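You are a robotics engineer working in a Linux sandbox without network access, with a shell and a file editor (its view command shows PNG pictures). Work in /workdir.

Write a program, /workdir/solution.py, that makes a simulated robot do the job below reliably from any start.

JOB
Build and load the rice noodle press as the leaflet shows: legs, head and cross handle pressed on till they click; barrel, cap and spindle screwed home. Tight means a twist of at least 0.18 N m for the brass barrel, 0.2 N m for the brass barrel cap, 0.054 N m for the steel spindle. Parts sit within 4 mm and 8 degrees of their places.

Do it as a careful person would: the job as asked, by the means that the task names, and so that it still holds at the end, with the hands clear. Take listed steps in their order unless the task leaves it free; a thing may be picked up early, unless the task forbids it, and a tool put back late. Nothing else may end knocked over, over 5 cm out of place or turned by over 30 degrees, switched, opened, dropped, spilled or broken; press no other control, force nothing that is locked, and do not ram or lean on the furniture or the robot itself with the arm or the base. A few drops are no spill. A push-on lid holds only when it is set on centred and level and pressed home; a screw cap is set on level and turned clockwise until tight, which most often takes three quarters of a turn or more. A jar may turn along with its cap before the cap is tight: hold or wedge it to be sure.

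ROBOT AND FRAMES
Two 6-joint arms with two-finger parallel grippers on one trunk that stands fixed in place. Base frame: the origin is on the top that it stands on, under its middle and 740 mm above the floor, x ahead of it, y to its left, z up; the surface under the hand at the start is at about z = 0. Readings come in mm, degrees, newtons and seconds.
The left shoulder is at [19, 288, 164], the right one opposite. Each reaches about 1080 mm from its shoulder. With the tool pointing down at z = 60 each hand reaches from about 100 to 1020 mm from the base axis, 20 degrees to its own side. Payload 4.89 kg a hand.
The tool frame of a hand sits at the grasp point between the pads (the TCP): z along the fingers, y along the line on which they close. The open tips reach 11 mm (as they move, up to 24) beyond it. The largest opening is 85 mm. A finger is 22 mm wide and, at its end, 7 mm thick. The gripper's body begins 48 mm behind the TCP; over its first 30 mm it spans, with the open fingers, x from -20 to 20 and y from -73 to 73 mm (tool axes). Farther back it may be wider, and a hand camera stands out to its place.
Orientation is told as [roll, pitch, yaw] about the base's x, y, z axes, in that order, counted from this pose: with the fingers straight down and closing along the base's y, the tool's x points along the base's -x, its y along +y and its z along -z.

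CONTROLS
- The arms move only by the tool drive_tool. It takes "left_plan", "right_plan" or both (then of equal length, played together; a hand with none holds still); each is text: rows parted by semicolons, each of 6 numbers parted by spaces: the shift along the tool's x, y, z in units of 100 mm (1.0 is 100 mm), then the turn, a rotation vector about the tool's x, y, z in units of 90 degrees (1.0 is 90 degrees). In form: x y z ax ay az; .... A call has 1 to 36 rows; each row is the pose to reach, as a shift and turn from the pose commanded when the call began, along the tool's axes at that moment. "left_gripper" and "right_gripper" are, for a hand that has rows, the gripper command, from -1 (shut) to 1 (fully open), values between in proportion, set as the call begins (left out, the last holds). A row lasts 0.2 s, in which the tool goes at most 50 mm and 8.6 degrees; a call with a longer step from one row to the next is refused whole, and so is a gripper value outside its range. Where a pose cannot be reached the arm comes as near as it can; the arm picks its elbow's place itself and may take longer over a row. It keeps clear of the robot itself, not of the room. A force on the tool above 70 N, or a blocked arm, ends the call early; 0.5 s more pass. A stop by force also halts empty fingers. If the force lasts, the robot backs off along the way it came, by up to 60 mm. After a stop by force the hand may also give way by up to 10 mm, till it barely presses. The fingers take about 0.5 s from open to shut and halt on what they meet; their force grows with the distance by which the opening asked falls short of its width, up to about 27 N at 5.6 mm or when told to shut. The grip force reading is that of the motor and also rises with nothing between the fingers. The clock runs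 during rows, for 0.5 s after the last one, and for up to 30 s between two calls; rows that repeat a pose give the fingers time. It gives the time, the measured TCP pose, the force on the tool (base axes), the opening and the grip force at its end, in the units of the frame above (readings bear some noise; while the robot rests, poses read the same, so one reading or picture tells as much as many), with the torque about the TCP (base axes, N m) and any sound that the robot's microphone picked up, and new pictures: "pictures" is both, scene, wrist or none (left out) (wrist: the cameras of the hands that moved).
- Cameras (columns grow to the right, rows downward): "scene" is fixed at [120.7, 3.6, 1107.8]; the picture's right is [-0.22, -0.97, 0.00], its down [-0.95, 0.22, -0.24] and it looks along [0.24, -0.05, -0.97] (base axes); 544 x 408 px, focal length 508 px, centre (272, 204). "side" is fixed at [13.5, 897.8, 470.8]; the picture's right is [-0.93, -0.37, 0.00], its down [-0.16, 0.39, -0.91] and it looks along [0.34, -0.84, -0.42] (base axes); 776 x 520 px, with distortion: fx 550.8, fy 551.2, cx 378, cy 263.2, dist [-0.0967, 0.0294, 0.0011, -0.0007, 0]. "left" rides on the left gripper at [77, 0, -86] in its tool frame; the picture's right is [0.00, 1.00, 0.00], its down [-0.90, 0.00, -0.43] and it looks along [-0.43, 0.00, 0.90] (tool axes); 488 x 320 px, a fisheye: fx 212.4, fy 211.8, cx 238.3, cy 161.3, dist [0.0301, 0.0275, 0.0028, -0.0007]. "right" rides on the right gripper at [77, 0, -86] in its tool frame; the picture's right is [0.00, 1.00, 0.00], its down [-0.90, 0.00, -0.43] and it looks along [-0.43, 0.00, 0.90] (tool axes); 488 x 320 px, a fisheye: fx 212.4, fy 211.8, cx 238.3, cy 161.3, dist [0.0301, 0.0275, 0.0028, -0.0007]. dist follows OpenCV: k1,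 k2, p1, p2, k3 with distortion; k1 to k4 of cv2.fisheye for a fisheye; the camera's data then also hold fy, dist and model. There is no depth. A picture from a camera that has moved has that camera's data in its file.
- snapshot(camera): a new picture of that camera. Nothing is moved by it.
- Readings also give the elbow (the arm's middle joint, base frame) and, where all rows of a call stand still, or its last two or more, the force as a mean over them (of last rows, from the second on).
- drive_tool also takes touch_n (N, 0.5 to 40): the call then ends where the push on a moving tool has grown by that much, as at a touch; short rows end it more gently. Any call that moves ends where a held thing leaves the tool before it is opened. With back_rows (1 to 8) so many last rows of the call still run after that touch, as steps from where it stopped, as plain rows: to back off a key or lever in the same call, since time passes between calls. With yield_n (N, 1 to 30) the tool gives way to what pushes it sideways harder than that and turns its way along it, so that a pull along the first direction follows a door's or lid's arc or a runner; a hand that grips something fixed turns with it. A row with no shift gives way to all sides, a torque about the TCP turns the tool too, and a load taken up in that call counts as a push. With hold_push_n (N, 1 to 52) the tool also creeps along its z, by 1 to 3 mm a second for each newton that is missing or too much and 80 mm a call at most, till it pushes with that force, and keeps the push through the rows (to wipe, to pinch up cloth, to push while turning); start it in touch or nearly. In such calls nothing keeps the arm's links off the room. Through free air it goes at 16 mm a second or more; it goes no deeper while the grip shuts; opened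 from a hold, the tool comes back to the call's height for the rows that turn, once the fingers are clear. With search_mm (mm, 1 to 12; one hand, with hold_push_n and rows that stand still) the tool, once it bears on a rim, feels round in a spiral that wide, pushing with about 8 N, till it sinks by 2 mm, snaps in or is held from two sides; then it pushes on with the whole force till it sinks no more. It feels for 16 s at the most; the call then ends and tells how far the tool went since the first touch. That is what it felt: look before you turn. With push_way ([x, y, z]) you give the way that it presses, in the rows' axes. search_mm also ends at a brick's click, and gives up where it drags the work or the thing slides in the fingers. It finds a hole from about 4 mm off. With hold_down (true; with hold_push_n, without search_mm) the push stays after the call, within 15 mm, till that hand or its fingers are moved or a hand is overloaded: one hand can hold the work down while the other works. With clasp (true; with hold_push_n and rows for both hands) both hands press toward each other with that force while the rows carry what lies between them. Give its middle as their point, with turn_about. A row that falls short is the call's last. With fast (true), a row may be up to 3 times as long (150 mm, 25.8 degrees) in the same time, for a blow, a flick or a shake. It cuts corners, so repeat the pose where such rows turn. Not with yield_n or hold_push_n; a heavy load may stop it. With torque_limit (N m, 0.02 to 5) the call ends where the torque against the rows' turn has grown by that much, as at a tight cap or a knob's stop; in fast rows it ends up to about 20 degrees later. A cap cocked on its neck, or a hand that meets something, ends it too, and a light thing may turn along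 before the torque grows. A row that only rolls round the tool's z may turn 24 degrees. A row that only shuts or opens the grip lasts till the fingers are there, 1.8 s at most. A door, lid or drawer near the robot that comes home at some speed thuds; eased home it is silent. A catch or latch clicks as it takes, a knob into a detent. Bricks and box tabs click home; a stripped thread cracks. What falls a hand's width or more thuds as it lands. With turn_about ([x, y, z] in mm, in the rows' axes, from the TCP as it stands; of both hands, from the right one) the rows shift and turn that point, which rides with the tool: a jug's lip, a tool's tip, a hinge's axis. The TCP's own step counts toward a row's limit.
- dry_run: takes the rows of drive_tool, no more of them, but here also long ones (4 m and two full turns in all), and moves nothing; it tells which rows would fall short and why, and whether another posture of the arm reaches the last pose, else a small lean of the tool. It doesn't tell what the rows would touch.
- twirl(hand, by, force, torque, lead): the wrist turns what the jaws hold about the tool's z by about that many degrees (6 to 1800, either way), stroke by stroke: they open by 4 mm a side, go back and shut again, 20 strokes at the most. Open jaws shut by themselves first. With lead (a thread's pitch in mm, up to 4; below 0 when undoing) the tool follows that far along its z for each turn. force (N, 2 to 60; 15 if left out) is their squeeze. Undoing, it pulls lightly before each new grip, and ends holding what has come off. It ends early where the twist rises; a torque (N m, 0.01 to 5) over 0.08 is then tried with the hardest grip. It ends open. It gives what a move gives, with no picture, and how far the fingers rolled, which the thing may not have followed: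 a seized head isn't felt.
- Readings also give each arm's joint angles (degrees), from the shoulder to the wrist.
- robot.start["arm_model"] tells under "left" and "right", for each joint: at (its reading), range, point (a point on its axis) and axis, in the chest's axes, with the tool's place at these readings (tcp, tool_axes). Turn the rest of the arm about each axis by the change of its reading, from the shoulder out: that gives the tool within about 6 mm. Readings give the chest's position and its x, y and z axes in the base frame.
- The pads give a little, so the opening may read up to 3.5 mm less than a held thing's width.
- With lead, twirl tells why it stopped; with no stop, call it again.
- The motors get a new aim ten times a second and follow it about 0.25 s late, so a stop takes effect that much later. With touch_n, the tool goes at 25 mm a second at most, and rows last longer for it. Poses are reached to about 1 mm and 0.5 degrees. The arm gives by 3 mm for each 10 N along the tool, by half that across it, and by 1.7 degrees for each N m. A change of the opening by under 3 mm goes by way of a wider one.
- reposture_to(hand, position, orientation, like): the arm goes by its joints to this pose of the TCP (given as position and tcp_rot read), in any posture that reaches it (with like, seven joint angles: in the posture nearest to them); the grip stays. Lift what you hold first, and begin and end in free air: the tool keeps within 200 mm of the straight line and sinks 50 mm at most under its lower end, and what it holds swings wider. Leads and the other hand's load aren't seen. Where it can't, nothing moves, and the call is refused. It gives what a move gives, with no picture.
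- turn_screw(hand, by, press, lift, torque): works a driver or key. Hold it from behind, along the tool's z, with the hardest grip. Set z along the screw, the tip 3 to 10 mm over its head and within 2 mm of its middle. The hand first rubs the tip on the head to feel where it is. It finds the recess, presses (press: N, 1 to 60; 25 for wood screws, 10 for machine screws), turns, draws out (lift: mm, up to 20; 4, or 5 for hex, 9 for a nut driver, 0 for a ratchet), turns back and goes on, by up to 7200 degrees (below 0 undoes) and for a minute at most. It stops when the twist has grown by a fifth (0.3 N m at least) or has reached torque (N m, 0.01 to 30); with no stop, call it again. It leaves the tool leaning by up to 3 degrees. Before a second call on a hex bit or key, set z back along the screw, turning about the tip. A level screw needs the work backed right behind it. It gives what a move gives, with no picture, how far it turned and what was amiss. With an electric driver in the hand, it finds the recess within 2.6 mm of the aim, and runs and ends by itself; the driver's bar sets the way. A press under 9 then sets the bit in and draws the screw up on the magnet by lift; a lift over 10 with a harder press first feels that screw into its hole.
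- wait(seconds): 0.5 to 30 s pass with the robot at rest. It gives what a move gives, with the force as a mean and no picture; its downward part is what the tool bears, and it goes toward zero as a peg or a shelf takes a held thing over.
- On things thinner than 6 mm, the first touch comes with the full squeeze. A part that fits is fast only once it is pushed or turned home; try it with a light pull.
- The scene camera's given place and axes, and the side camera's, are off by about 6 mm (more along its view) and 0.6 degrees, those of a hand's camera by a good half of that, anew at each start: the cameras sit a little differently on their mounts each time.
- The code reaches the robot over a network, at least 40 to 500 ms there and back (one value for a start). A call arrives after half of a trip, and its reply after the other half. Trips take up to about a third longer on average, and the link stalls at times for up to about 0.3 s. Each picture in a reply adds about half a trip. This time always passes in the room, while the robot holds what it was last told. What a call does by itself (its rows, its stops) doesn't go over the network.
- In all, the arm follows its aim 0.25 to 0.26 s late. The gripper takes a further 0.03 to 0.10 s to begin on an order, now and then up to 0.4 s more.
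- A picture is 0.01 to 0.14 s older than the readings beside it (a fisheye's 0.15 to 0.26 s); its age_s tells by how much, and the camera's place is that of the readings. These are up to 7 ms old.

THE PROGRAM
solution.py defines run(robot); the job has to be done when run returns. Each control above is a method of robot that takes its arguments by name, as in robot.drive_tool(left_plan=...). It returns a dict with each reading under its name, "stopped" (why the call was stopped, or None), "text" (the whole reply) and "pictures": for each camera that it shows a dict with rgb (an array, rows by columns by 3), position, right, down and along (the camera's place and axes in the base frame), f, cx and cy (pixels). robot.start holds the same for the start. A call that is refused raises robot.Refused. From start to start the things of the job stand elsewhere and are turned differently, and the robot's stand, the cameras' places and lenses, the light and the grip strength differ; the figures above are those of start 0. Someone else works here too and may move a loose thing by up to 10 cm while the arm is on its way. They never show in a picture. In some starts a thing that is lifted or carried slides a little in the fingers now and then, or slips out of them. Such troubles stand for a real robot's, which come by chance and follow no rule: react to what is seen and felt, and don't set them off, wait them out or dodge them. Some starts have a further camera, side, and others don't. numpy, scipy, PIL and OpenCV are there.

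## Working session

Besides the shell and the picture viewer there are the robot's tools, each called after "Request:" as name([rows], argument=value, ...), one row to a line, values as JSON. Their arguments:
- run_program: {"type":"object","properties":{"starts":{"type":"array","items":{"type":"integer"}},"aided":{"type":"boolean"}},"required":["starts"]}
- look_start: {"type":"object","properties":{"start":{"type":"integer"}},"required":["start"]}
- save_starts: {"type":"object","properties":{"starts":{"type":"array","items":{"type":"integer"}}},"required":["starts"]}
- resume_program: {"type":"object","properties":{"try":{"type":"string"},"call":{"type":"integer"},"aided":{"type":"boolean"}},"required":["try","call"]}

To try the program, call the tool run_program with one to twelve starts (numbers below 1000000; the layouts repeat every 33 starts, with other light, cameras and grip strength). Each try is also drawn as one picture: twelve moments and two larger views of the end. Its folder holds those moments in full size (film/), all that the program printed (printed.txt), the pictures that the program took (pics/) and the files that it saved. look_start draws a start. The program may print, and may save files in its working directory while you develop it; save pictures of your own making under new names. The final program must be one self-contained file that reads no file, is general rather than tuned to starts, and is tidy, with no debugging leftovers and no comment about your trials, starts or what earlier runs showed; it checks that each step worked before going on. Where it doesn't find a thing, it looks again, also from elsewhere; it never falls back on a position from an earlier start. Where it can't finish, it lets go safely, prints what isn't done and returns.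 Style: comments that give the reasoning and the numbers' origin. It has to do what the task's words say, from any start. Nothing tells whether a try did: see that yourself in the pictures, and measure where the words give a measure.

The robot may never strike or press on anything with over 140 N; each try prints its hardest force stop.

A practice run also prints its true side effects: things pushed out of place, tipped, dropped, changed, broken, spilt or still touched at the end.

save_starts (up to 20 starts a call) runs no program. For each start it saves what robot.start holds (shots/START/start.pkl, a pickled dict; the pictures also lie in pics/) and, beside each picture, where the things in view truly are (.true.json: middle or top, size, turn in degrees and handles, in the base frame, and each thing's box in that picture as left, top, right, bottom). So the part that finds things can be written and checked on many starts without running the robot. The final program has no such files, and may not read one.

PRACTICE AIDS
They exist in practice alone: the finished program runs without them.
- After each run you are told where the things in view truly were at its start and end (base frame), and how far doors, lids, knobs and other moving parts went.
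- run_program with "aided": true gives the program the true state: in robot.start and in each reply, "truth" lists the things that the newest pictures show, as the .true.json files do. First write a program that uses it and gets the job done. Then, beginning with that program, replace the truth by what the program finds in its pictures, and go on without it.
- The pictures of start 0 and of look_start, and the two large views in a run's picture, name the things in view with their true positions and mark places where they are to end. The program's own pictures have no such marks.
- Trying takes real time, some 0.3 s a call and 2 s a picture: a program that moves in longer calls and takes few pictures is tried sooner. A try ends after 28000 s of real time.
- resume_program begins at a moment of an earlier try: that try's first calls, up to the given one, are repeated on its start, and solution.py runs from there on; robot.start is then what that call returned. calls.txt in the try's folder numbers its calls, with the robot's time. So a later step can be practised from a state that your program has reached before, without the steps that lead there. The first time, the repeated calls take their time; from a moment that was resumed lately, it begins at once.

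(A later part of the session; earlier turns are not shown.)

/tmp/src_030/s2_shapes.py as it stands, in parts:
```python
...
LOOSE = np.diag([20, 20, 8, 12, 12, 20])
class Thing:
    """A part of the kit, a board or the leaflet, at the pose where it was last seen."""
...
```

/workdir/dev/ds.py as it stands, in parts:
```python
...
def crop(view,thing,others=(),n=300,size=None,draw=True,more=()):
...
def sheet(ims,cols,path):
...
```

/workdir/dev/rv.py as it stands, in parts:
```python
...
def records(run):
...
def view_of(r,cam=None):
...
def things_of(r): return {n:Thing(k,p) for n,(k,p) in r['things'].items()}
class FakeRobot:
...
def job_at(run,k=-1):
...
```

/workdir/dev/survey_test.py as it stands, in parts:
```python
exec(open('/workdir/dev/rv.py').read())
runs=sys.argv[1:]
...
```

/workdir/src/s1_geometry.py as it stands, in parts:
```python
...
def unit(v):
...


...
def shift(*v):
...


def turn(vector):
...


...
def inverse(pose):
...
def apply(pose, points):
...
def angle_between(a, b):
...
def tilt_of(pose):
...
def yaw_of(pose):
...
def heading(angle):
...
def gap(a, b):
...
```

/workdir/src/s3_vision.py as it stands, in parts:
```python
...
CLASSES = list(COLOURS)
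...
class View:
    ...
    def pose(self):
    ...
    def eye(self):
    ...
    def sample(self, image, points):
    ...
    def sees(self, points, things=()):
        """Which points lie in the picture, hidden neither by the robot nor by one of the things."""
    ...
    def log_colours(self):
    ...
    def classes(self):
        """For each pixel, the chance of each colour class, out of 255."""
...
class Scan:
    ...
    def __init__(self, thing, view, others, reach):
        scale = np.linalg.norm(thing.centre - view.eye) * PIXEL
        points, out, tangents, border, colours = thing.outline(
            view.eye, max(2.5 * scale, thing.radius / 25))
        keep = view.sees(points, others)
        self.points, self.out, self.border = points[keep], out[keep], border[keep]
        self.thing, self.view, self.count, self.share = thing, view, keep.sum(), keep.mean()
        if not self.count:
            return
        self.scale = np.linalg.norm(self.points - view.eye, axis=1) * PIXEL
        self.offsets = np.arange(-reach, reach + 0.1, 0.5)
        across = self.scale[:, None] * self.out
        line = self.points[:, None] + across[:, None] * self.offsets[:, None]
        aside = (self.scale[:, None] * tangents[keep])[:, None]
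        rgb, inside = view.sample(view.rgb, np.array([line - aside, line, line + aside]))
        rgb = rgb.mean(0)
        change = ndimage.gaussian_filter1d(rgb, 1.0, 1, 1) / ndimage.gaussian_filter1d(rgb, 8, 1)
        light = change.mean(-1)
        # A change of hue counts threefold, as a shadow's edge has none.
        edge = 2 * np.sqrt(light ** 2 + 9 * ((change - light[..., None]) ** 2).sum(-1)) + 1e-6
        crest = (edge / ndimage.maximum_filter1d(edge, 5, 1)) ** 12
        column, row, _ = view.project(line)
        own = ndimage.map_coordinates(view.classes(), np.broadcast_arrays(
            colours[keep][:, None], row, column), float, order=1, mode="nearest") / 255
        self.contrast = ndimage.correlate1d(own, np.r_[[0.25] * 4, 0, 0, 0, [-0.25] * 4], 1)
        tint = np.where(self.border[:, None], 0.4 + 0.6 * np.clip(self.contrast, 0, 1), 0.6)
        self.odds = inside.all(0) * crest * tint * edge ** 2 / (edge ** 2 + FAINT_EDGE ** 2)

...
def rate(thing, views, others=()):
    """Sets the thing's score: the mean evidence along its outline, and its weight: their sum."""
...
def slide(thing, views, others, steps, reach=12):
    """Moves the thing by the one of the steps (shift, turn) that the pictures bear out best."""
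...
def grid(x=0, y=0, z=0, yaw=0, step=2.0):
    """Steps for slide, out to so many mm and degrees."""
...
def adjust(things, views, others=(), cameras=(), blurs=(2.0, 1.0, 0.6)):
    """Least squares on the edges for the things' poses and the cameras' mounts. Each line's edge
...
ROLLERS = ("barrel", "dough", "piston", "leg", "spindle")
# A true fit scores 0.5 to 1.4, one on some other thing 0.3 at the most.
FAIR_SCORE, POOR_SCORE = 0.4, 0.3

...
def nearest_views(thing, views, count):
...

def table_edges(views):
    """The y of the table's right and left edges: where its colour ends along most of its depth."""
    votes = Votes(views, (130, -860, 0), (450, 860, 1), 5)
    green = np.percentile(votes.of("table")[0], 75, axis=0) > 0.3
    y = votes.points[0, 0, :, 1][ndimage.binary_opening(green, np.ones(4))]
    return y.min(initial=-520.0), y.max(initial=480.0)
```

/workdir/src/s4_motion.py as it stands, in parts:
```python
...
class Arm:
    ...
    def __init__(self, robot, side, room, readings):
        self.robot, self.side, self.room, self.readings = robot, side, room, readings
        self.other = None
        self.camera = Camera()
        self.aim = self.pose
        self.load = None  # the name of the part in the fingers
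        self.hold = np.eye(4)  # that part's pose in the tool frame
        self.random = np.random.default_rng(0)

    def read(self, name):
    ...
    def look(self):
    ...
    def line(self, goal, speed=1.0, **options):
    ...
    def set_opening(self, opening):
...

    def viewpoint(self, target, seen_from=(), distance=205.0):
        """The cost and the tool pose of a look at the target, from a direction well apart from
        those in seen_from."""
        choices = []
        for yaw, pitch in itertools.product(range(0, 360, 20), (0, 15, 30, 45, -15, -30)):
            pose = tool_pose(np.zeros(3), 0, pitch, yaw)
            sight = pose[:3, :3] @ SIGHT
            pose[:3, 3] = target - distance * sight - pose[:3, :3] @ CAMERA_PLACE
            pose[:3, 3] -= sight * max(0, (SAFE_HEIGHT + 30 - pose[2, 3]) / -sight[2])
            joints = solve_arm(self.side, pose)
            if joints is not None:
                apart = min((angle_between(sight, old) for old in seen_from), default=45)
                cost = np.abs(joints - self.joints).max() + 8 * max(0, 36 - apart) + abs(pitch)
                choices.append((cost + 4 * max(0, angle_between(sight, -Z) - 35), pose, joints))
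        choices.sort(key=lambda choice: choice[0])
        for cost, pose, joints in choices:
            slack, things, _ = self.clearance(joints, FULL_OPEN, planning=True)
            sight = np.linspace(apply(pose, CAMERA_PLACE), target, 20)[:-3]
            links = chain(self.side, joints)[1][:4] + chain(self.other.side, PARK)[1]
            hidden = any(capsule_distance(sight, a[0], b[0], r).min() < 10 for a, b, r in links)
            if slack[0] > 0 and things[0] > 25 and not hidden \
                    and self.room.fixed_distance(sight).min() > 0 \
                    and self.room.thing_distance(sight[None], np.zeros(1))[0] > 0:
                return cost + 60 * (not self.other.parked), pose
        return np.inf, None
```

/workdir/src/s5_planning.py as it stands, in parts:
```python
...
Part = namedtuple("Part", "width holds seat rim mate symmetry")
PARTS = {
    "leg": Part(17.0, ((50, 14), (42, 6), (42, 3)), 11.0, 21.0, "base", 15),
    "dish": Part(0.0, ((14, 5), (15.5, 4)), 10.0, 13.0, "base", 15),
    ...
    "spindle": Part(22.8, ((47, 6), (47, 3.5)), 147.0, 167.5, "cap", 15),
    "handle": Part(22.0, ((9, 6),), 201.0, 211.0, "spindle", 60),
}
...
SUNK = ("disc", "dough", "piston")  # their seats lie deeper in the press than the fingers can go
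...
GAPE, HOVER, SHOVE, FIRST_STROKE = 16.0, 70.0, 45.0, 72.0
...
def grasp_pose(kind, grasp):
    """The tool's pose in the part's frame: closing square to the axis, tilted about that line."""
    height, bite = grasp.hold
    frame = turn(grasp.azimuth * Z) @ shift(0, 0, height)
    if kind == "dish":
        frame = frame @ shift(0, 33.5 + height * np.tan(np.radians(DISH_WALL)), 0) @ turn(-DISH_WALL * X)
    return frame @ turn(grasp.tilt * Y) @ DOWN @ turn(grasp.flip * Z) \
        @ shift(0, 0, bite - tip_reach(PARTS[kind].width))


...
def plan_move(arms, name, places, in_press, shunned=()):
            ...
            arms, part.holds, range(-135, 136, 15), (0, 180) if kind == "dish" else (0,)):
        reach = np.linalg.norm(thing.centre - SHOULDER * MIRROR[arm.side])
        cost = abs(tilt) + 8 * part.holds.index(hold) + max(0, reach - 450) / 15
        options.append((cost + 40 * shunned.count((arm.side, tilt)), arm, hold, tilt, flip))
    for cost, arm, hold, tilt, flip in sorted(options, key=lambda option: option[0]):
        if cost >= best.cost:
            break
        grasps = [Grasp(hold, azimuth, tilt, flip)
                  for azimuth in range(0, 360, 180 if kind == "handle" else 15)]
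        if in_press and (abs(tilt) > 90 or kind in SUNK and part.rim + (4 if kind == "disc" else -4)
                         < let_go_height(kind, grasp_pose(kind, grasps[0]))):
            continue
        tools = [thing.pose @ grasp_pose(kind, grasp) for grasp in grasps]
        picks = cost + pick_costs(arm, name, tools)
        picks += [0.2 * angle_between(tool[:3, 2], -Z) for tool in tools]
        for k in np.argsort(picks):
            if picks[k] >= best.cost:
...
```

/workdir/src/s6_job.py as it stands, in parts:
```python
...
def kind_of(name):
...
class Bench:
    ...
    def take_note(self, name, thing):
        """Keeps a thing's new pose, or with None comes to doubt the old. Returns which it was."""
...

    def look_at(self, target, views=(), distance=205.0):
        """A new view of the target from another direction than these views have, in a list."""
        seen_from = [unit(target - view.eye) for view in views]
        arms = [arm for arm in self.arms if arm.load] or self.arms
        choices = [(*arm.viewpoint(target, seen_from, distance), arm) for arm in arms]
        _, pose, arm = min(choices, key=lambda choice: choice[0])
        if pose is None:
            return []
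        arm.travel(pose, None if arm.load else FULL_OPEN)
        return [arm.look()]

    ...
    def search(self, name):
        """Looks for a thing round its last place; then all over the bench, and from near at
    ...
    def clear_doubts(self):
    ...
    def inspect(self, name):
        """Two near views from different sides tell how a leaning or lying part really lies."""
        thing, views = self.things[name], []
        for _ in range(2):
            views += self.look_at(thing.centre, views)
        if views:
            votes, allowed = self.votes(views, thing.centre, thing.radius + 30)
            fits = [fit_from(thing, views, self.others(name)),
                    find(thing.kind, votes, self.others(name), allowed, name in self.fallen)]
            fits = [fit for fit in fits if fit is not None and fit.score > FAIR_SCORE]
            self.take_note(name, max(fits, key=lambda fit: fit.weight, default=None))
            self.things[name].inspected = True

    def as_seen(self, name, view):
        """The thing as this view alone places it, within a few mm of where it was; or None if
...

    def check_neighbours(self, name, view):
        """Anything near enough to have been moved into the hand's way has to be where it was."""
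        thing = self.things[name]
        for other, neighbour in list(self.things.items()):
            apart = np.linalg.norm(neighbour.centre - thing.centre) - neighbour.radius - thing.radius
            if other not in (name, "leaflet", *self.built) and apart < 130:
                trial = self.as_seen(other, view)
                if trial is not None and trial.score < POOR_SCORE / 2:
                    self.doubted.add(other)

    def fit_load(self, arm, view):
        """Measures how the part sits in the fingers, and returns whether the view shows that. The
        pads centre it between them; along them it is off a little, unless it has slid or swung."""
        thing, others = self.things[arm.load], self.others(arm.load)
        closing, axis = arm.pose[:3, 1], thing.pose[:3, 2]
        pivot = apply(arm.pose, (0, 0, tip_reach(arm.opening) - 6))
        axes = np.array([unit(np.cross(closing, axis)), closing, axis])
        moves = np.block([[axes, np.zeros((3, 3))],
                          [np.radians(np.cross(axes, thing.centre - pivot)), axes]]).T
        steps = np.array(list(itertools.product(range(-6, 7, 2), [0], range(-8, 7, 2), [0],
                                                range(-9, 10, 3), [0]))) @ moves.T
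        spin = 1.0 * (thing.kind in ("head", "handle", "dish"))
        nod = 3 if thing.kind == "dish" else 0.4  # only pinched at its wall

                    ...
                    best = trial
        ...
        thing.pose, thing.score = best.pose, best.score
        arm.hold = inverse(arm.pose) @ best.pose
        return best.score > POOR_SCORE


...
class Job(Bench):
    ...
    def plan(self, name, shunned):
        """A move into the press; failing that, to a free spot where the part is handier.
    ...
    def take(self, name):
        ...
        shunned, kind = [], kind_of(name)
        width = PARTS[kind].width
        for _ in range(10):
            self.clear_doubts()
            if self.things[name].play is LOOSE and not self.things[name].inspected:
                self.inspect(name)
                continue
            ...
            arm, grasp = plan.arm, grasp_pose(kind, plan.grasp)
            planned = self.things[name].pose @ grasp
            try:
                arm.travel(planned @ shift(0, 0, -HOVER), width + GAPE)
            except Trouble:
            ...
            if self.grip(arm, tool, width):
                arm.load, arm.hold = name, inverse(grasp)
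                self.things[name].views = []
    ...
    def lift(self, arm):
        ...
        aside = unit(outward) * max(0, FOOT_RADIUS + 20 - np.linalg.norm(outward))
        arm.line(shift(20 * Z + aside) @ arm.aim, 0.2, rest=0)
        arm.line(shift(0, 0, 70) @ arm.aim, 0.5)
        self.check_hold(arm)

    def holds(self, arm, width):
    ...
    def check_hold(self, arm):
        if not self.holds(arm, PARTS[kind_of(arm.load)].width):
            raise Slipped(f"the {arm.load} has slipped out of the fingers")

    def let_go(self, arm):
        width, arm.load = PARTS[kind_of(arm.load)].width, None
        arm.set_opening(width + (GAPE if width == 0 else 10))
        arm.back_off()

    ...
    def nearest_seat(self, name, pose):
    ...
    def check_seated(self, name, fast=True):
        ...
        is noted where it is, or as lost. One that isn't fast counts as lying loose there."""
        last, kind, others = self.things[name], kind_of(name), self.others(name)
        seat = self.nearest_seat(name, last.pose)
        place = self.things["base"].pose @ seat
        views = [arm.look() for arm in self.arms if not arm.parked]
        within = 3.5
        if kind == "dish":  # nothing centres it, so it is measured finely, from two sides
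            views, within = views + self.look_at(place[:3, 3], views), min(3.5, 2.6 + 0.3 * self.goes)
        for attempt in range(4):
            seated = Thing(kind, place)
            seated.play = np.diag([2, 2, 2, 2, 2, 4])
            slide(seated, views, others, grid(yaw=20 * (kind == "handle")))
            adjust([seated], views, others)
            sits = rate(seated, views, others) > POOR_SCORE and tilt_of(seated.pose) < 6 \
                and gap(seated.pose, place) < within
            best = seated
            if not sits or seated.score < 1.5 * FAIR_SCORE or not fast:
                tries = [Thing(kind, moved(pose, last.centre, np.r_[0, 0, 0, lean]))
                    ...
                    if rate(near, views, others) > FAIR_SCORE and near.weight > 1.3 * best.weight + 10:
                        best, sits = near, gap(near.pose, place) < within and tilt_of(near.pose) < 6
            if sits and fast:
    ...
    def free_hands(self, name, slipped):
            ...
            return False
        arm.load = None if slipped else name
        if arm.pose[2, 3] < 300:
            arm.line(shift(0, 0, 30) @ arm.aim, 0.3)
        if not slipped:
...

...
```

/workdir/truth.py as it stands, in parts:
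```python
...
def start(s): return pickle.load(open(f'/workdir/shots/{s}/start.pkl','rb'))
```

View /tmp/a.png

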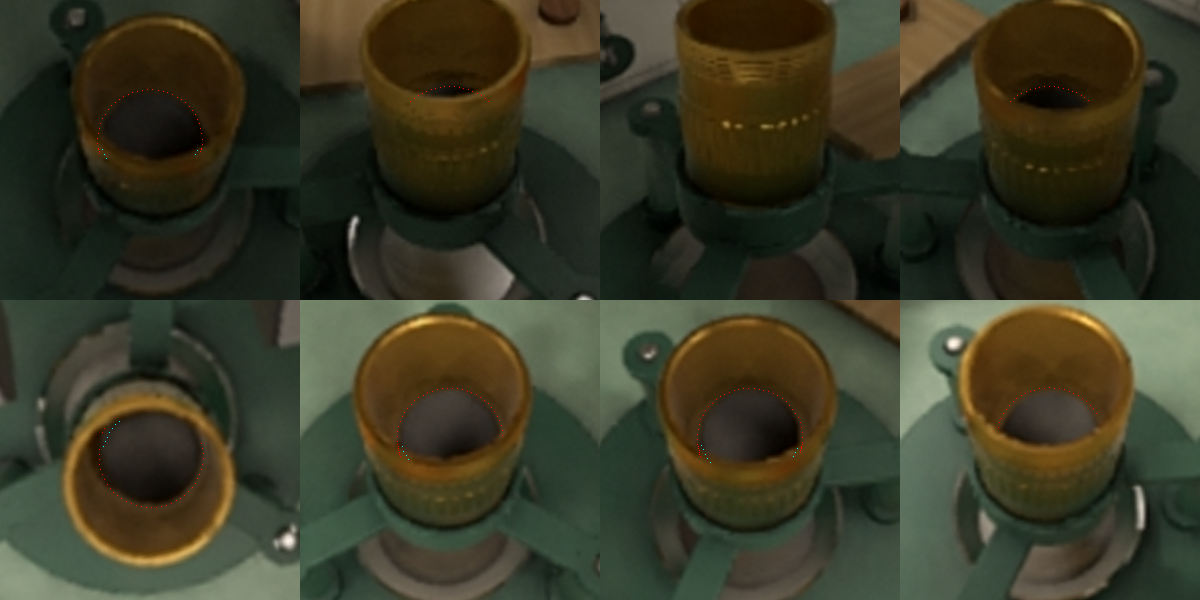

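```bash
cd /workdir && cat > /tmp/t10.py <<'E'
exec(open('/workdir/dev/rv.py').read())
def score(v,T,merge):
    v.chances=None; c=v.classes()
    if merge:
        c[CLASSES.index('pale')]=np.clip(c[CLASSES.index('pale')].astype(int)+c[CLASSES.index('dark')],0,255)
    place=T['base'].pose@shift(0,0,86); th=Thing('dough',place); others=[t for n,t in T.items() if n!='dough']
    th.play=np.diag([2,2,2,2,2,4]); slide(th,[v],others,grid(4,4)); adjust([th],[v],others); rate(th,[v],others)
    pts=apply(place,np.c_[np.vstack([r*heading(np.arange(0,360,20))[:,:2] for r in (3,7,11)]),np.full(54,34)])
    k=v.sees(pts,others); lc=v.sample(v.log_colours(),pts)[0][k]-v.camera.table
    return '%.2f g%.1f'%(th.score,gap(th.pose,place)), (k.sum(), (np.median(lc[:,0]-lc[:,1]).round(2) if k.any() else None))
for run in sorted(glob.glob('/workdir/runs/03[02]*')):
    run=run.split('/')[-1]; R=records(run)
    ks=[i for i,r in enumerate(R) if r['load']=='dough']
    if not ks: continue
    pos=R[ks[-1]+1]; kb=[i for i,r in enumerate(R) if r['load']=='barrel'][-1]; neg=R[kb+1]
    T=things_of(pos); out=[]
    for r in (pos,neg):
        v=view_of(r); out+=[score(v,T,0)[0],*score(v,T,1),'|']
    print(run,*out,flush=True)
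E
python3 /tmp/t10.py
```

```text
030_start0 0.65 g2.3 0.85 g3.3 (54, 0.13) | 0.22 g5.5 0.22 g5.5 (51, 1.91) |
030_start1 0.00 g5.7 0.00 g5.7 (0, None) | 0.21 g5.9 0.21 g5.9 (52, 2.11) |
030_start13 0.81 g1.4 0.94 g2.0 (54, 0.13) | 0.17 g5.8 0.17 g5.8 (51, 1.88) |
030_start14 0.63 g1.7 0.92 g1.8 (54, 0.18) | 0.15 g3.9 0.15 g3.9 (50, 2.02) |
030_start2 0.00 g5.7 0.00 g5.7 (0, None) | 0.02 g4.2 0.02 g4.2 (51, 1.98) |
030_start28 0.59 g3.8 0.71 g2.6 (54, 0.14) | -0.04 g4.0 -0.04 g4.0 (50, 1.92) |
030_start3 0.95 g2.9 1.04 g2.9 (54, 0.15) | -0.01 g3.6 -0.01 g3.6 (52, 1.85) |
030_start30 0.79 g1.8 0.86 g1.7 (54, 0.13) | 0.23 g5.9 0.23 g5.9 (51, 1.99) |
032_start10 0.99 g3.1 1.08 g3.7 (54, 0.12) | 0.01 g4.5 0.01 g4.5 (50, 2.04) |
032_start15 0.32 g1.4 0.58 g1.4 (54, 0.19) | -0.13 g5.1 -0.13 g5.1 (52, 1.56) |
032_start16 0.57 g2.5 0.83 g2.7 (54, 0.13) | 0.10 g5.3 0.10 g5.3 (51, 1.88) |
032_start18 0.56 g1.8 0.76 g3.6 (53, 0.13) | 0.04 g3.9 0.04 g3.9 (50, 1.82) |
032_start22 0.66 g2.8 0.81 g2.9 (54, 0.15) | -0.01 g4.4 -0.01 g4.4 (53, 2.08) |
032_start24 0.74 g2.2 0.93 g2.3 (54, 0.14) | 0.07 g3.5 0.07 g3.5 (51, 1.9) |
032_start28 0.58 g2.8 0.62 g2.6 (54, 0.13) | -0.09 g4.4 -0.09 g4.4 (50, 1.81) |
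032_start4 0.69 g2.0 0.86 g2.0 (54, 0.15) | 0.24 g5.8 0.24 g5.8 (53, 1.88) |
032_start5 0.46 g4.2 0.99 g5.9 (54, 0.19) | 0.16 g7.0 0.17 g7.0 (50, 1.91) |
032_start7 0.93 g1.8 0.98 g1.8 (54, 0.14) | 0.13 g6.1 0.13 g6.1 (50, 1.76) |
032_start8 0.77 g2.9 0.78 g2.8 (54, 0.14) | -0.11 g3.7 -0.11 g3.7 (50, 1.78) |
032_start9 0.78 g3.8 0.87 g3.8 (54, 0.15) | 0.06 g3.3 0.06 g3.3 (51, 1.89) |
```

```bash
cd /workdir && grep -A60 "SLIP" runs/032_start18/notes.txt | grep "handle" | cut -c1-130 | sed -n '16,60p' | grep -v "SEARCH\|SHOVE" | head -24; cat > /tmp/t11.py <<'E'
exec(open('/workdir/dev/rv.py').read())
R=[r for r in records('032_start18') if 480<r['n']<560]
ims=[]
for r in R[:18]:
    tr=[t for t in r['truth'] if t['name']=='cross handle']
    if not tr: continue
    v=view_of(r); th=Thing('handle',shift(tr[0]['centre'])@shift(0,0,-8)); ims.append(crop(v,th,(),200,size=70,draw=False))
print(tr)
sheet(ims,6,'/tmp/a.png')
E
python3 /tmp/t11.py
```

```text
[526|1089] found handle [ 343.  -236.3   23.2] 0.74 tilt 89 err[-1.   0.7  0.2] tilt 89/90
[530|1100] inspect handle 0.73 tilt 16 err[ 0.5  0.2 -2.4] tilt 16/90
[538|1131] found handle [ 353.7 -230.6   23.2] 0.85 tilt 94 err[-1.3  0.4  0.2] tilt 94/90
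[542|1141] inspect handle 0.73 tilt 99 err[ 1.8 -0.2 -0.5] tilt 99/90
[546|1163] RAISE the handle could not be picked up
[550|1169] found handle [ 352.1 -222.1   22.3] 0.69 tilt 91 err[ 0.1  1.9 -0.7] tilt 91/90
[554|1179] inspect handle 0.66 tilt 91 err[ 0.4  1.  -1. ] tilt 91/90
[562|1205] found handle [ 363.7 -220.2   20.8] 0.74 tilt 7 err[-0.3 -0.2 -2.2] tilt 7/90
[566|1215] inspect handle 0.74 tilt 92 err[-1.2  0.3 -0.6] tilt 92/90
[574|1243] found handle [ 335.1 -213.4   23. ] 0.76 tilt 89 err[-0.9  0.6  0. ] tilt 89/90
[578|1254] inspect handle 0.81 tilt 89 err[-0.7  0.4 -0.6] tilt 89/90
[586|1282] found handle [ 342.7 -209.3   23. ] 0.85 tilt 92 err[-1.3  0.7 -0. ] tilt 92/90
[590|1292] inspect handle 0.80 tilt 161 err[0.2 0.9 0.7] tilt 161/90
[598|1322] found handle [ 371.5 -201.7   20.7] 0.81 tilt 84 err[-0.5 -0.7 -2.3] tilt 84/90
[602|1333] inspect handle 0.81 tilt 90 err[-0.2 -0.6 -0.5] tilt 90/90
[606|1355] RAISE the handle could not be picked up
[610|1361] found handle [ 324.7 -224.2   20.9] 0.92 tilt 91 err[-2.3 -1.2 -2.1] tilt 91/90
[614|1372] inspect handle 0.75 tilt 92 err[-1.3 -1.2  0.6] tilt 92/90
[622|1399] found handle [ 364.8 -205.8   21. ] 0.80 tilt 87 err[-1.2 -0.8 -2. ] tilt 87/90
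[626|1409] inspect handle 0.79 tilt 91 err[-0.9 -0.7 -0.2] tilt 91/90
[634|1437] found handle [ 357.1 -204.3   21.5] 0.91 tilt 86 err[-0.9 -0.3 -1.5] tilt 86/90
[638|1447] inspect handle 0.79 tilt 92 err[-0.4 -0.4 -0.6] tilt 92/90
[646|1473] found handle [ 373.8 -190.6   20.2] 0.82 tilt 88 err[-1.2 -1.6 -2.8] tilt 88/90
[{'name': 'cross handle', 'centre': [355.0, -231.0, 23.0], 'size': [110.0, 22.0, 16.0], 'yaw': -107.0, 'tilt': 90, 'foot_top_z': [8.0, 38.0]}]
```

View /tmp/a.png

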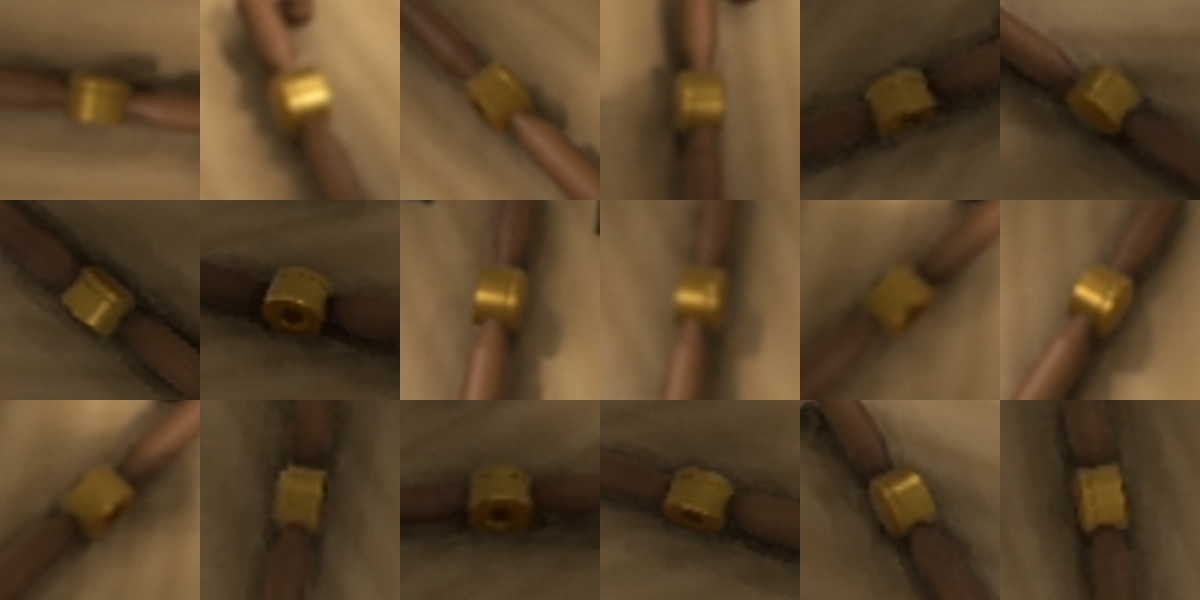

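```bash
cd /workdir && grep -n "piston" runs/032_start8/log.txt | cut -c1-150 | head; sed -n '/PLAN piston/,/GRIP FAILED/p' runs/032_start8/log.txt | head -24 | cut -c1-170; grep -H "GRIP FAILED\|as_seen.* 0\.[01]\| as_seen.* -0" runs/0{28,29,30,31,32}*/notes.txt | grep -v 032_start18 | cut -c6-150
```

```text
37:* [36|65] survey -565.0 480.0 doubted set() [array([ 1.9,  0.3,  0.6,  0.1,  0. , -0. ]), array([-0.9,  2.7,  0.8, -0.3, -0.2, -0.1])] leaflet [587
195:  as_seen piston 1.12 moved 1.2 err[ 0.1  0.7 -0. ] tilt 0/0
230:  as_seen piston 0.90 moved 2.0 err[ 0.1  0.7 -0. ] tilt 0/0
369:* [270|541] PLAN piston right ((20, 6), 15, 45, 0) 57 
372:  as_seen piston 1.16 moved 0.9 err[ 0.1  0.7 -0. ] tilt 0/0
373:* [272|547] confirm piston 1.16 moved 0.8 err[ 0.6  1.3 -0.1] tilt 0/0
383:* [279|558] SEARCH piston
388:* [283|563] found piston [  82.6 -235.7   13. ] 1.24 tilt 0 err[-0.4  0.3 -0. ] tilt 0/0
389:* [283|563] PLAN piston right ((20, 6), 60, 60, 0) 76 
392:  as_seen piston 0.86 moved 1.3 err[-0.4  0.3 -0. ] tilt 0/0
* [270|541] PLAN piston right ((20, 6), 15, 45, 0) 57 
#271 t=546.6 r6.4 drive right_plan=13r[2.74 -1.43 1.68 -0.125 0.483 0.302] right_gripper=0.3270588235294116 | [214.2, -275.8, 80.6] [0.1, 44.7, 16.8] F[0.1, 0.8, -0.3] T0
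#272 t=None r1.7 snaps camera=right 
  as_seen piston 1.16 moved 0.9 err[ 0.1  0.7 -0. ] tilt 0/0
* [272|547] confirm piston 1.16 moved 0.8 err[ 0.6  1.3 -0.1] tilt 0/0
  as_seen right board 1.53 moved 1.0 err[-0.2  0.3  0.3] tilt 0/0
#273 t=548.3 r2.6 drive right_plan=3r[-0.00608 0.0043 0.145 0.0005 0.00078 -0.00044] | [204.3, -278.7, 69.6] [0.1, 44.7, 16.8] F[0.3, 0.3, 0.9] T0.0 w56.0 f0.0 
#274 t=551.7 r4.5 drive touch_n=6 right_plan=12r[0 0 0.55 -0 0 -0] | [167.1, -289.9, 30.8] [0.1, 44.7, 16.8] F[-0.4, -0.2, 0.1] T-0.01 w56.0 f0.1 
#275 t=552.5 r1.1 drive right_plan=1r[0.00584 -0.00219 -0.00152 0 0 0] | [167.1, -289.8, 31.9] [0.1, 44.7, 16.8] F[-0.4, 0.3, 0.0] T0.02 w56.0 f0.0 
#276 t=553.2 r1.1 drive right_plan=1r[0.00057 -0.00287 0.0041 0 0 0] | [167.0, -290.8, 31.7] [0.1, 44.7, 16.8] F[0.5, -0.1, 0.0] T-0.03 w56.0 f0.0 
#277 t=554.5 r1.8 drive right_plan=1r[0 0 0 0 0 0] right_gripper=-1.0 | [167.4, -290.7, 31.7] [0.2, 45.1, 16.9] F[0.0, 0.1, 0.3] T-0.01 w0.0 f32.2 
* [277|554] GRIP FAILED 0.0 [-0.2 -0.5 -0.5]
* [283|563] PLAN piston right ((20, 6), 60, 60, 0) 76 
#284 t=570.2 r8.4 drive right_plan=11r[-0.538 1.17 0.975 0.139 0.495 -0.182] right_gripper=0.3270588235294116 | [120.2, -170.0, 62.9] [0.0, 60.0, 60.3] F[-0.2, -0.9, -0.5
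#285 t=None r3.1 snaps camera=right 
  as_seen piston 0.86 moved 1.3 err[-0.4  0.3 -0. ] tilt 0/0
* [285|570] confirm piston 0.81 moved 0.4 err[-0.6  0.6 -0.2] tilt 0/0
  as_seen right board 1.15 moved 0.7 err[-0.2  0.3  0.3] tilt 0/0
#286 t=572.0 r2.3 drive right_plan=3r[-0.00185 0.00187 0.15 -0.00153 -0.00041 0.00014] | [113.8, -181.5, 55.6] [0.0, 60.0, 60.3] F[0.1, -0.5, -0.6] T-0.02 w56.5 f0.0 
#287 t=575.3 r4.7 drive touch_n=6 right_plan=12r[0 0 0.55 0 0 0] | [89.2, -222.7, 27.3] [0.0, 60.0, 60.2] F[0.2, -0.9, -0.7] T0.02 w56.5 f0.1 
#288 t=576.1 r1.3 drive right_plan=1r[0.00503 -0.00356 -0.00112 0 0 0] | [89.9, -223.1, 28.5] [0.0, 60.0, 60.2] F[-0.7, 0.1, 0.3] T0.0 w56.5 f0.1 
#289 t=577.6 r2.5 drive right_plan=1r[0 0 0 0 0 0] right_gripper=-1.0 | [90.1, -223.2, 28.3] [0.0, 60.0, 59.8] F[0.1, 0.4, 0.3] T0.02 w40.9 f39.2 
#290 t=579.2 r2.9 drive right_plan=5r[0.173 0.00041 -0.1 0 0 0] | [89.8, -223.5, 48.1] [0.0, 60.0, 59.8] F[0.2, -0.4, 0.0] T-0.03 w40.9 f39.2 
#291 t=581.2 r4.0 drive right_plan=7r[0.606 0.00142 -0.35 0 0 0] | [89.5, -223.7, 118.6] [0.0, 60.0, 59.8] F[-0.1, -0.7, -0.1] T0.0 w40.9 f39.4 
029_start11/notes.txt:[225|455] GRIP FAILED 52.5 [-1.6  2.1  0.6]
030_start30/notes.txt:[94|196] GRIP FAILED 0.2 [ 0.4 -0.2 -0.6]
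032_start16/notes.txt:[192|396]   as_seen barrel 0.04 moved 5.4 err[ -2.1 -85.8   4.6] tilt 17/0
032_start22/notes.txt:[112|242]   as_seen head 0.31 moved 2.3 err[ 0.2 -0.2  0.3] tilt 8/8
032_start22/notes.txt:[193|398]   as_seen piston 0.34 moved 1.9 err[ 0.8 -0.9 -4.2] tilt 97/36
032_start7/notes.txt:[90|211]   as_seen head 0.33 moved 6.6 err[-0.5 -0.5 -0.6] tilt 0/0
032_start8/notes.txt:[277|554] GRIP FAILED 0.0 [-0.2 -0.5 -0.5]
```

```bash
cd /workdir && cat > /tmp/t12.py <<'E'
exec(open('/workdir/dev/rv.py').read())
R=[r for r in records('032_start18') if 480<r['n']<760]
def dark(trial,view):
    ring=heading(np.arange(0,360,30))
    light=view.sample(view.log_colours(),apply(trial.pose,np.array([2*ring,7.7*ring])))[0][...,2]
    return np.percentile(light[1],25)-np.median(light[0])
rows=[]
for r in R:
    tr=[t for t in r['truth'] if t['name']=='cross handle']
    if not tr: continue
    v=view_of(r); t=tr[0]; others=[x for n,x in things_of(r).items() if n!='handle']
    if np.linalg.norm(v.eye-t['centre'])>300: continue
    level=shift(t['centre'])@turn(t['yaw']*Z); out=[]
    for roll in (0,90,180,270):
        trial=Thing('handle',level@turn(roll*X)@shift(0,0,-7.8)); trial.play=np.diag([2,2,2,3,3,3]); adjust([trial],[v],others); rate(trial,[v],others)
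        facing=-trial.pose[:3,2]@unit(v.eye-trial.centre)
        out.append(f'{roll}: s{trial.score:.2f}'+(f' f{facing:.2f} d{dark(trial,v):5.2f}' if facing>0.35 else ' '*13))
    rows.append(f"{r['n']} {t['tilt']} "+' | '.join(out))
print('\n'.join(rows[:44]))
E
python3 /tmp/t12.py
```

```text
482 90 0: s0.73              | 90: s1.01              | 180: s0.67 f0.99 d-0.32 | 270: s0.88             
486 90 0: s0.78              | 90: s0.86              | 180: s0.69 f0.92 d-0.11 | 270: s0.81             
488 90 0: s0.58              | 90: s0.85              | 180: s0.48 f0.94 d-0.30 | 270: s0.98             
495 90 0: s0.54              | 90: s0.56              | 180: s0.44 f0.94 d-0.22 | 270: s0.44             
497 90 0: s0.79              | 90: s0.62              | 180: s0.64 f0.92 d-0.38 | 270: s0.72             
499 90 0: s0.56              | 90: s0.48              | 180: s0.46 f0.99 d-0.48 | 270: s0.55             
501 90 0: s0.60              | 90: s0.49              | 180: s0.50 f0.79 d-0.09 | 270: s0.58 f0.58 d 0.16
504 90 0: s0.53              | 90: s0.87              | 180: s0.43 f0.92 d-0.26 | 270: s0.81             
512 90 0: s0.46              | 90: s0.91              | 180: s0.40 f0.93 d-0.47 | 270: s0.68             
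514 90 0: s0.81              | 90: s0.85              | 180: s0.66 f0.93 d-0.18 | 270: s0.82             
516 90 0: s0.61              | 90: s0.64              | 180: s0.45 f0.92 d-0.38 | 270: s0.65             
518 90 0: s0.70              | 90: s0.75              | 180: s0.54 f0.93 d-0.18 | 270: s0.73             
524 90 0: s0.56              | 90: s0.62              | 180: s0.53 f0.94 d-0.20 | 270: s0.85             
526 90 0: s0.60              | 90: s0.54              | 180: s0.53 f0.80 d-0.15 | 270: s0.56 f0.61 d 0.11
528 90 0: s0.50              | 90: s0.49              | 180: s0.44 f0.93 d-0.16 | 270: s0.60             
530 90 0: s0.65              | 90: s0.55              | 180: s0.57 f0.93 d-0.37 | 270: s0.76             
536 90 0: s0.68              | 90: s0.63              | 180: s0.58 f0.95 d-0.31 | 270: s0.76             
538 90 0: s0.81              | 90: s0.78              | 180: s0.70 f0.80 d-0.22 | 270: s0.76 f0.59 d 0.14
540 90 0: s0.73              | 90: s0.70              | 180: s0.60 f0.93 d-0.07 | 270: s0.69 f0.37 d-0.01
542 90 0: s0.71              | 90: s0.64              | 180: s0.60 f0.93 d-0.48 | 270: s0.72             
548 90 0: s0.56              | 90: s0.58              | 180: s0.49 f0.94 d-0.20 | 270: s0.59             
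550 90 0: s0.66              | 90: s0.56              | 180: s0.49 f0.92 d-0.31 | 270: s0.68             
552 90 0: s0.60              | 90: s0.51              | 180: s0.52 f0.99 d-0.45 | 270: s0.69             
554 90 0: s0.63              | 90: s0.57              | 180: s0.57 f0.78 d-0.09 | 270: s0.59 f0.56 d 0.15
560 90 0: s0.59              | 90: s0.66              | 180: s0.52 f0.92 d-0.11 | 270: s0.61             
562 90 0: s0.72              | 90: s0.58              | 180: s0.61 f0.93 d-0.39 | 270: s0.72             
564 90 0: s0.66              | 90: s0.58              | 180: s0.56 f0.99 d-0.36 | 270: s0.69             
566 90 0: s0.60              | 90: s0.68              | 180: s0.58 f0.81 d-0.10 | 270: s0.70 f0.55 d 0.21
572 90 0: s0.68              | 90: s0.67              | 180: s0.58 f0.95 d-0.17 | 270: s0.67             
574 90 0: s0.78              | 90: s0.74 f0.47 d-0.12 | 180: s0.69 f0.87 d-0.43 | 270: s0.81             
576 90 0: s0.68              | 90: s0.60              | 180: s0.57 f0.99 d-0.35 | 270: s0.80             
578 90 0: s0.49              | 90: s0.63              | 180: s0.39 f0.80 d-0.17 | 270: s0.79             
584 90 0: s0.66              | 90: s0.58              | 180: s0.56 f0.95 d-0.31 | 270: s0.72             
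586 90 0: s0.89              | 90: s0.82              | 180: s0.76 f0.81 d-0.09 | 270: s0.83 f0.52 d 0.05
588 90 0: s0.81              | 90: s0.82              | 180: s0.68 f0.94 d-0.07 | 270: s0.84             
590 90 0: s0.80              | 90: s0.71              | 180: s0.66 f0.93 d-0.55 | 270: s0.79             
596 90 0: s0.56              | 90: s0.55              | 180: s0.51 f0.92 d-0.12 | 270: s0.85             
598 90 0: s0.69              | 90: s0.53              | 180: s0.60 f0.94 d-0.43 | 270: s0.63             
600 90 0: s0.66              | 90: s0.58              | 180: s0.56 f0.99 d-0.39 | 270: s0.77             
602 90 0: s0.78              | 90: s0.67              | 180: s0.66 f0.79 d-0.07 | 270: s0.79 f0.60 d 0.09
608 90 0: s0.71              | 90: s0.62              | 180: s0.62 f0.93 d-0.24 | 270: s0.83             
610 90 0: s0.82              | 90: s0.81 f0.52 d-0.04 | 180: s0.72 f0.83 d-0.54 | 270: s0.91             
612 90 0: s0.66              | 90: s0.65              | 180: s0.54 f0.99 d-0.27 | 270: s0.76             
614 90 0: s0.64              | 90: s0.55 f0.36 d-0.24 | 180: s0.56 f0.84 d-0.48 | 270: s0.75             
```

```bash
cd /workdir && cp -r src /tmp/src_032 && python3 - <<'E'
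def sub(p,pairs):
    s=open(p).read()
    for a,b in pairs:
        assert s.count(a)==1,(p,a,s.count(a))
        s=s.replace(a,b)
    open(p,'w').write(s)
sub('src/s3_vision.py',[('''        own = ndimage.map_coordinates(view.classes(), np.broadcast_arrays(
            colours[keep][:, None], row, column), float, order=1, mode="nearest") / 255
''','''        shades = [colours[keep][:, None]]
        if thing.kind == "dough":  # down in the barrel it lies in deep shade
            shades.append(CLASSES.index("dark"))
        own = sum(ndimage.map_coordinates(view.classes(), np.broadcast_arrays(shade, row, column),
                                          float, order=1, mode="nearest") for shade in shades) / 255
'''),
('''def table_edges(views):''','''def socket_darkness(handle, view):
    """By how much the place of the handle's socket is darker than the brass all round it."""
    if handle.pose[:3, 2] @ unit(handle.centre - view.eye) < 0.4:
        return -np.inf
    ring = heading(np.arange(0, 360, 30))
    light = view.sample(view.log_colours(), apply(handle.pose, [2 * ring, 7.7 * ring]))[0][..., 2]
    return np.percentile(light[1], 25) - np.median(light[0])


def table_edges(views):''')])
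sub('src/s4_motion.py',[('''    def viewpoint(self, target, seen_from=(), distance=205.0):
        """The cost and the tool pose of a look at the target, from a direction well apart from
        those in seen_from."""''','''    def viewpoint(self, target, seen_from, distance, along):
        """The cost and the tool pose of a look at the target: along a given line, or else from a
        direction well apart from those in seen_from."""'''),
('''                apart = min((angle_between(sight, old) for old in seen_from), default=45)
                cost = np.abs(joints - self.joints).max() + 8 * max(0, 36 - apart) + abs(pitch)
                choices.append((cost + 4 * max(0, angle_between(sight, -Z) - 35), pose, joints))
''','''                apart = min((angle_between(sight, old) for old in seen_from), default=45)
                cost = 12 * angle_between(sight, along) if along is not None \\
                    else 8 * max(0, 36 - apart) + 4 * max(0, angle_between(sight, -Z) - 35)
                choices.append((cost + np.abs(joints - self.joints).max() + abs(pitch), pose, joints))
'''),
('''        self.hold = np.eye(4)  # that part's pose in the tool frame
''','''        self.hold, self.width = np.eye(4), 0.0  # its pose in the tool frame, and between the pads
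''')])
sub('src/s5_planning.py',[('"handle": Part(22.0, ((9, 6),), 201.0','"handle": Part(22.0, ((9, 6), *BAR_HOLDS), 201.0'),
('''PARTS = {
''','''BAR_HOLDS, BAR_WIDTH = ((30, 4), (-30, 4)), 13.2  # along the handle's bar, should it lie on its side
PARTS = {
'''),
('''    if kind == "dish":
        frame = frame @ shift(0, 33.5''','''    if grasp.hold in BAR_HOLDS:
        frame = shift(0, 0, 9) @ turn(90 * Y) @ frame
    if kind == "dish":
        frame = frame @ shift(0, 33.5'''),
('''range(0, 360, 180 if kind == "handle" else 15)]''','''range(0, 360, 180 if kind == "handle" and hold not in BAR_HOLDS else 15)]''')])
sub('src/s6_job.py',[('''    def look_at(self, target, views=(), distance=205.0):''','''    def look_at(self, target, views=(), distance=205.0, along=None):'''),
('arm.viewpoint(target, seen_from, distance)','arm.viewpoint(target, seen_from, distance, along)'),
('''            self.take_note(name, max(fits, key=lambda fit: fit.weight, default=None))
            self.things[name].inspected = True
''','''            if self.take_note(name, max(fits, key=lambda fit: fit.weight, default=None)) and name == "handle":
                self.find_socket()
        self.things[name].inspected = True

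    def find_socket(self):
        """The handle's outline hardly tells which way up it lies; the dark socket in its foot does,
        seen from either side of the bar. If that shows nowhere, it is underneath."""
        handle, others = self.things["handle"], self.others("handle")
        bar = handle.pose[:3, 0]
        aside, level = unit(np.cross(Z, bar)), shift(handle.centre)
        level[:3, :3] = np.array([bar, aside, np.cross(bar, aside)]).T
        views = [view for way in (aside, -aside) for view in self.look_at(handle.centre, along=way - Z)]
        trials = [Thing("handle", level @ turn(roll * X) @ shift(-handle.high / 2 * Z))
                  for roll in (0, 90, 180, 270)]
        for trial in trials:
            trial.play, trial.views = np.diag([2, 2, 2, 1, 1, 3]), views + handle.views
            adjust([trial], views + nearest_views(trial, handle.views, 2), others)
        # A true socket gives 0.05 or more, plain brass less than 0.
        darkness = [max([socket_darkness(trial, view) for view in views], default=0) for trial in trials]
        self.things["handle"] = trials[np.argmax([0.03, *darkness[1:]])]
'''),
('''        closing, axis = arm.pose[:3, 1], thing.pose[:3, 2]
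''','''        closing, axis = arm.pose[:3, 1], thing.pose[:3, 0 if arm.width == BAR_WIDTH else 2]
'''),
('''        arm.hold = inverse(arm.pose) @ best.pose
        return best.score > POOR_SCORE
''','''        arm.hold = inverse(arm.pose) @ best.pose
        return best.score > NO_SCORE
'''),
('trial.score < POOR_SCORE / 2','trial.score < NO_SCORE'),
('''        width = PARTS[kind].width
        for _ in range(10):
            self.clear_doubts()
            if self.things[name].play is LOOSE and not self.things[name].inspected:
''','''        for _ in range(10):
            self.clear_doubts()
            if not self.things[name].inspected and (self.things[name].play is LOOSE or name in self.fallen):
'''),
('''            planned = self.things[name].pose @ grasp
            try:''','''            planned = self.things[name].pose @ grasp
            width = BAR_WIDTH if plan.grasp.hold in BAR_HOLDS else PARTS[kind].width
            try:'''),
('arm.load, arm.hold = name, inverse(grasp)','arm.load, arm.hold, arm.width = name, inverse(grasp), width'),
('''        if not self.holds(arm, PARTS[kind_of(arm.load)].width):''','''        if not self.holds(arm, arm.width):'''),
('''        width, arm.load = PARTS[kind_of(arm.load)].width, None
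        arm.set_opening(width + (GAPE if width == 0 else 10))
''','''        arm.load = None
        arm.set_opening(arm.width + (GAPE if arm.width == 0 else 10))
'''),
('''        arm.line(shift(20 * Z + aside) @ arm.aim, 0.2, rest=0)
''','''        arm.line(shift((5 if aside.any() else 20) * Z + aside) @ arm.aim, 0.2, rest=0)
'''),
('''        last, kind, others = self.things[name], kind_of(name), self.others(name)
        seat = self.nearest_seat(name, last.pose)
        place = self.things["base"].pose @ seat
        views = [arm.look() for arm in self.arms if not arm.parked]
        within = 3.5
        if kind == "dish":  # nothing centres it, so it is measured finely, from two sides
            views, within = views + self.look_at(place[:3, 3], views), min(3.5, 2.6 + 0.3 * self.goes)
''','''        views = [arm.look() for arm in self.arms if not arm.parked]
        if any(self.has_gone("base", view) for view in views):
            self.search("base")
        last, kind, others = self.things[name], kind_of(name), self.others(name)
        seat = self.nearest_seat(name, last.pose)
        place = self.things["base"].pose @ seat
        # Their mates centre most parts, and one that isn't in stands 7 mm higher at the least.
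        within, slant = (6.5, 14) if kind == "dough" else (5, 9) if kind in SUNK else (4.5, 6)
        if kind == "dish":  # nothing centres it, so it is measured finely, from two sides
            views, within = views + self.look_at(place[:3, 3], views), min(3.5, 2.6 + 0.3 * self.goes)
        if kind == "dough" and all(angle_between(view.eye - place[:3, 3], Z) > 20 for view in views):
            views += self.look_at(place[:3, 3] + 60 * Z, along=-Z)
'''),
('''POOR_SCORE and tilt_of(seated.pose) < 6''','''POOR_SCORE and tilt_of(seated.pose) < slant'''),
('''within and tilt_of(near.pose) < 6''','''within and tilt_of(near.pose) < slant'''),
('''            if other not in (name, "leaflet", *self.built) and apart < 130:
                trial = self.as_seen(other, view)
                if trial is not None and trial.score < NO_SCORE:
                    self.doubted.add(other)
''','''            if other not in (name, "leaflet", *self.built) and apart < 130 and self.has_gone(other, view):
                self.doubted.add(other)
'''),
('''    def check_neighbours(self, name, view):''','''    def has_gone(self, name, view):
        trial = self.as_seen(name, view)
        return trial is not None and trial.score < NO_SCORE

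    def check_neighbours(self, name, view):'''),
])
sub('src/s3_vision.py',[('''# A true fit scores 0.5 to 1.4, one on some other thing 0.3 at the most.
FAIR_SCORE, POOR_SCORE = 0.4, 0.3''','''# A true fit scores 0.5 to 1.4, one on some other thing 0.3 at the most, one on nothing about 0.
FAIR_SCORE, POOR_SCORE, NO_SCORE = 0.4, 0.3, 0.16''')])
E
cat > /tmp/t13.py <<'E'
exec(open('/workdir/dev/rv.py').read())
# base score in the check views
for run in sorted(glob.glob('/workdir/runs/032*')):
    run=run.split('/')[-1]; R=records(run); out=[]
    for a,r in zip(R,R[1:]):
        if a['load'] and not r['load']:
            b=Job(FakeRobot(__import__('truth').start(0))); b.things.update(things_of(r)); t=b.as_seen('base',view_of(r)); out.append('%.2f'%t.score if t else '-')
    print(run,*out,flush=True)
b,r=job_at('032_start18',504)
th=b.things['handle']; c=th.centre; y=yaw_of(th.pose)
for roll in (0,90,180,270):
    th.pose=shift(c[0],c[1],12+(10.9 if roll%180 else 7.8))@turn(y*Z)@turn(roll*X)@shift(0,0,-7.8); t0=time.time(); p,ip=b.plan('handle',[]); print(roll,p and (p.arm.side,p.grasp,p.cost,p.place[:3,3],p.place[:3,2]),ip,time.time()-t0)
E
python3 /tmp/t13.py
```

```text
032_start10 1.05 1.22 1.15 0.90 1.45 1.26 1.27 1.29 1.38 1.24 1.29 1.32
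032_start15 0.92 0.80 0.89 0.99 0.81 1.10 1.08 1.26 1.19
032_start16 1.04 1.20 1.06 1.07 1.29 1.36 1.26 1.48 1.16 1.25 1.37 1.38
032_start18 1.01 1.20 1.19 1.12 1.55 1.34 1.26 1.11 1.40 1.38 1.33
032_start22 0.91 0.82 0.83 1.12 0.89 1.16 1.26 1.24 1.36 0.78 1.29 1.36 1.31
032_start24 1.05 0.96 1.19 1.10 0.99 1.35 1.34 1.54 0.99 1.28 1.43 1.26
032_start28 1.10 1.09 1.10 0.96 0.94 1.34 1.48 1.32 1.42 1.29 1.28 1.28 1.34
032_start4 1.05 0.90 1.16 1.02 1.32 1.19 1.14 1.28 1.13 1.41 1.09 1.07
032_start5 1.00 0.93 1.23 1.00 1.08 1.38 1.41 1.29
032_start7 0.93 1.18 1.06 1.03 1.47 1.46 1.36 1.35 1.34 1.23 1.33 1.37
032_start8 1.01 0.90 1.23 0.97 1.39 1.31 1.34 1.22 1.01 1.17 1.15 1.21
032_start9 0.99 0.91 1.24 1.10 1.26 1.27 1.08 1.24 1.23 1.30 1.20 1.16
0 ('right', Grasp(hold=(9, 6), azimuth=0, tilt=0, flip=0), 14.33030179093475, array([332.7,  41.4, 200.1]), array([ 0., -0.,  1.])) True 0.09518051147460938
90 ('right', Grasp(hold=(30, 4), azimuth=270, tilt=-45, flip=0), 85.06959798225802, array([332.7,  41.4, 200.1]), array([ 0., -0.,  1.])) True 1.9208953380584717
180 ('right', Grasp(hold=(30, 4), azimuth=180, tilt=-90, flip=0), 121.1375977714997, array([ 340. , -200. ,   27.6]), array([ 0., -0., -1.])) False 39.16935133934021
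270 ('left', Grasp(hold=(30, 4), azimuth=90, tilt=-45, flip=0), 104.04880060455991, array([332.7,  41.4, 200.1]), array([ 0., -0.,  1.])) True 4.1289308071136475
```

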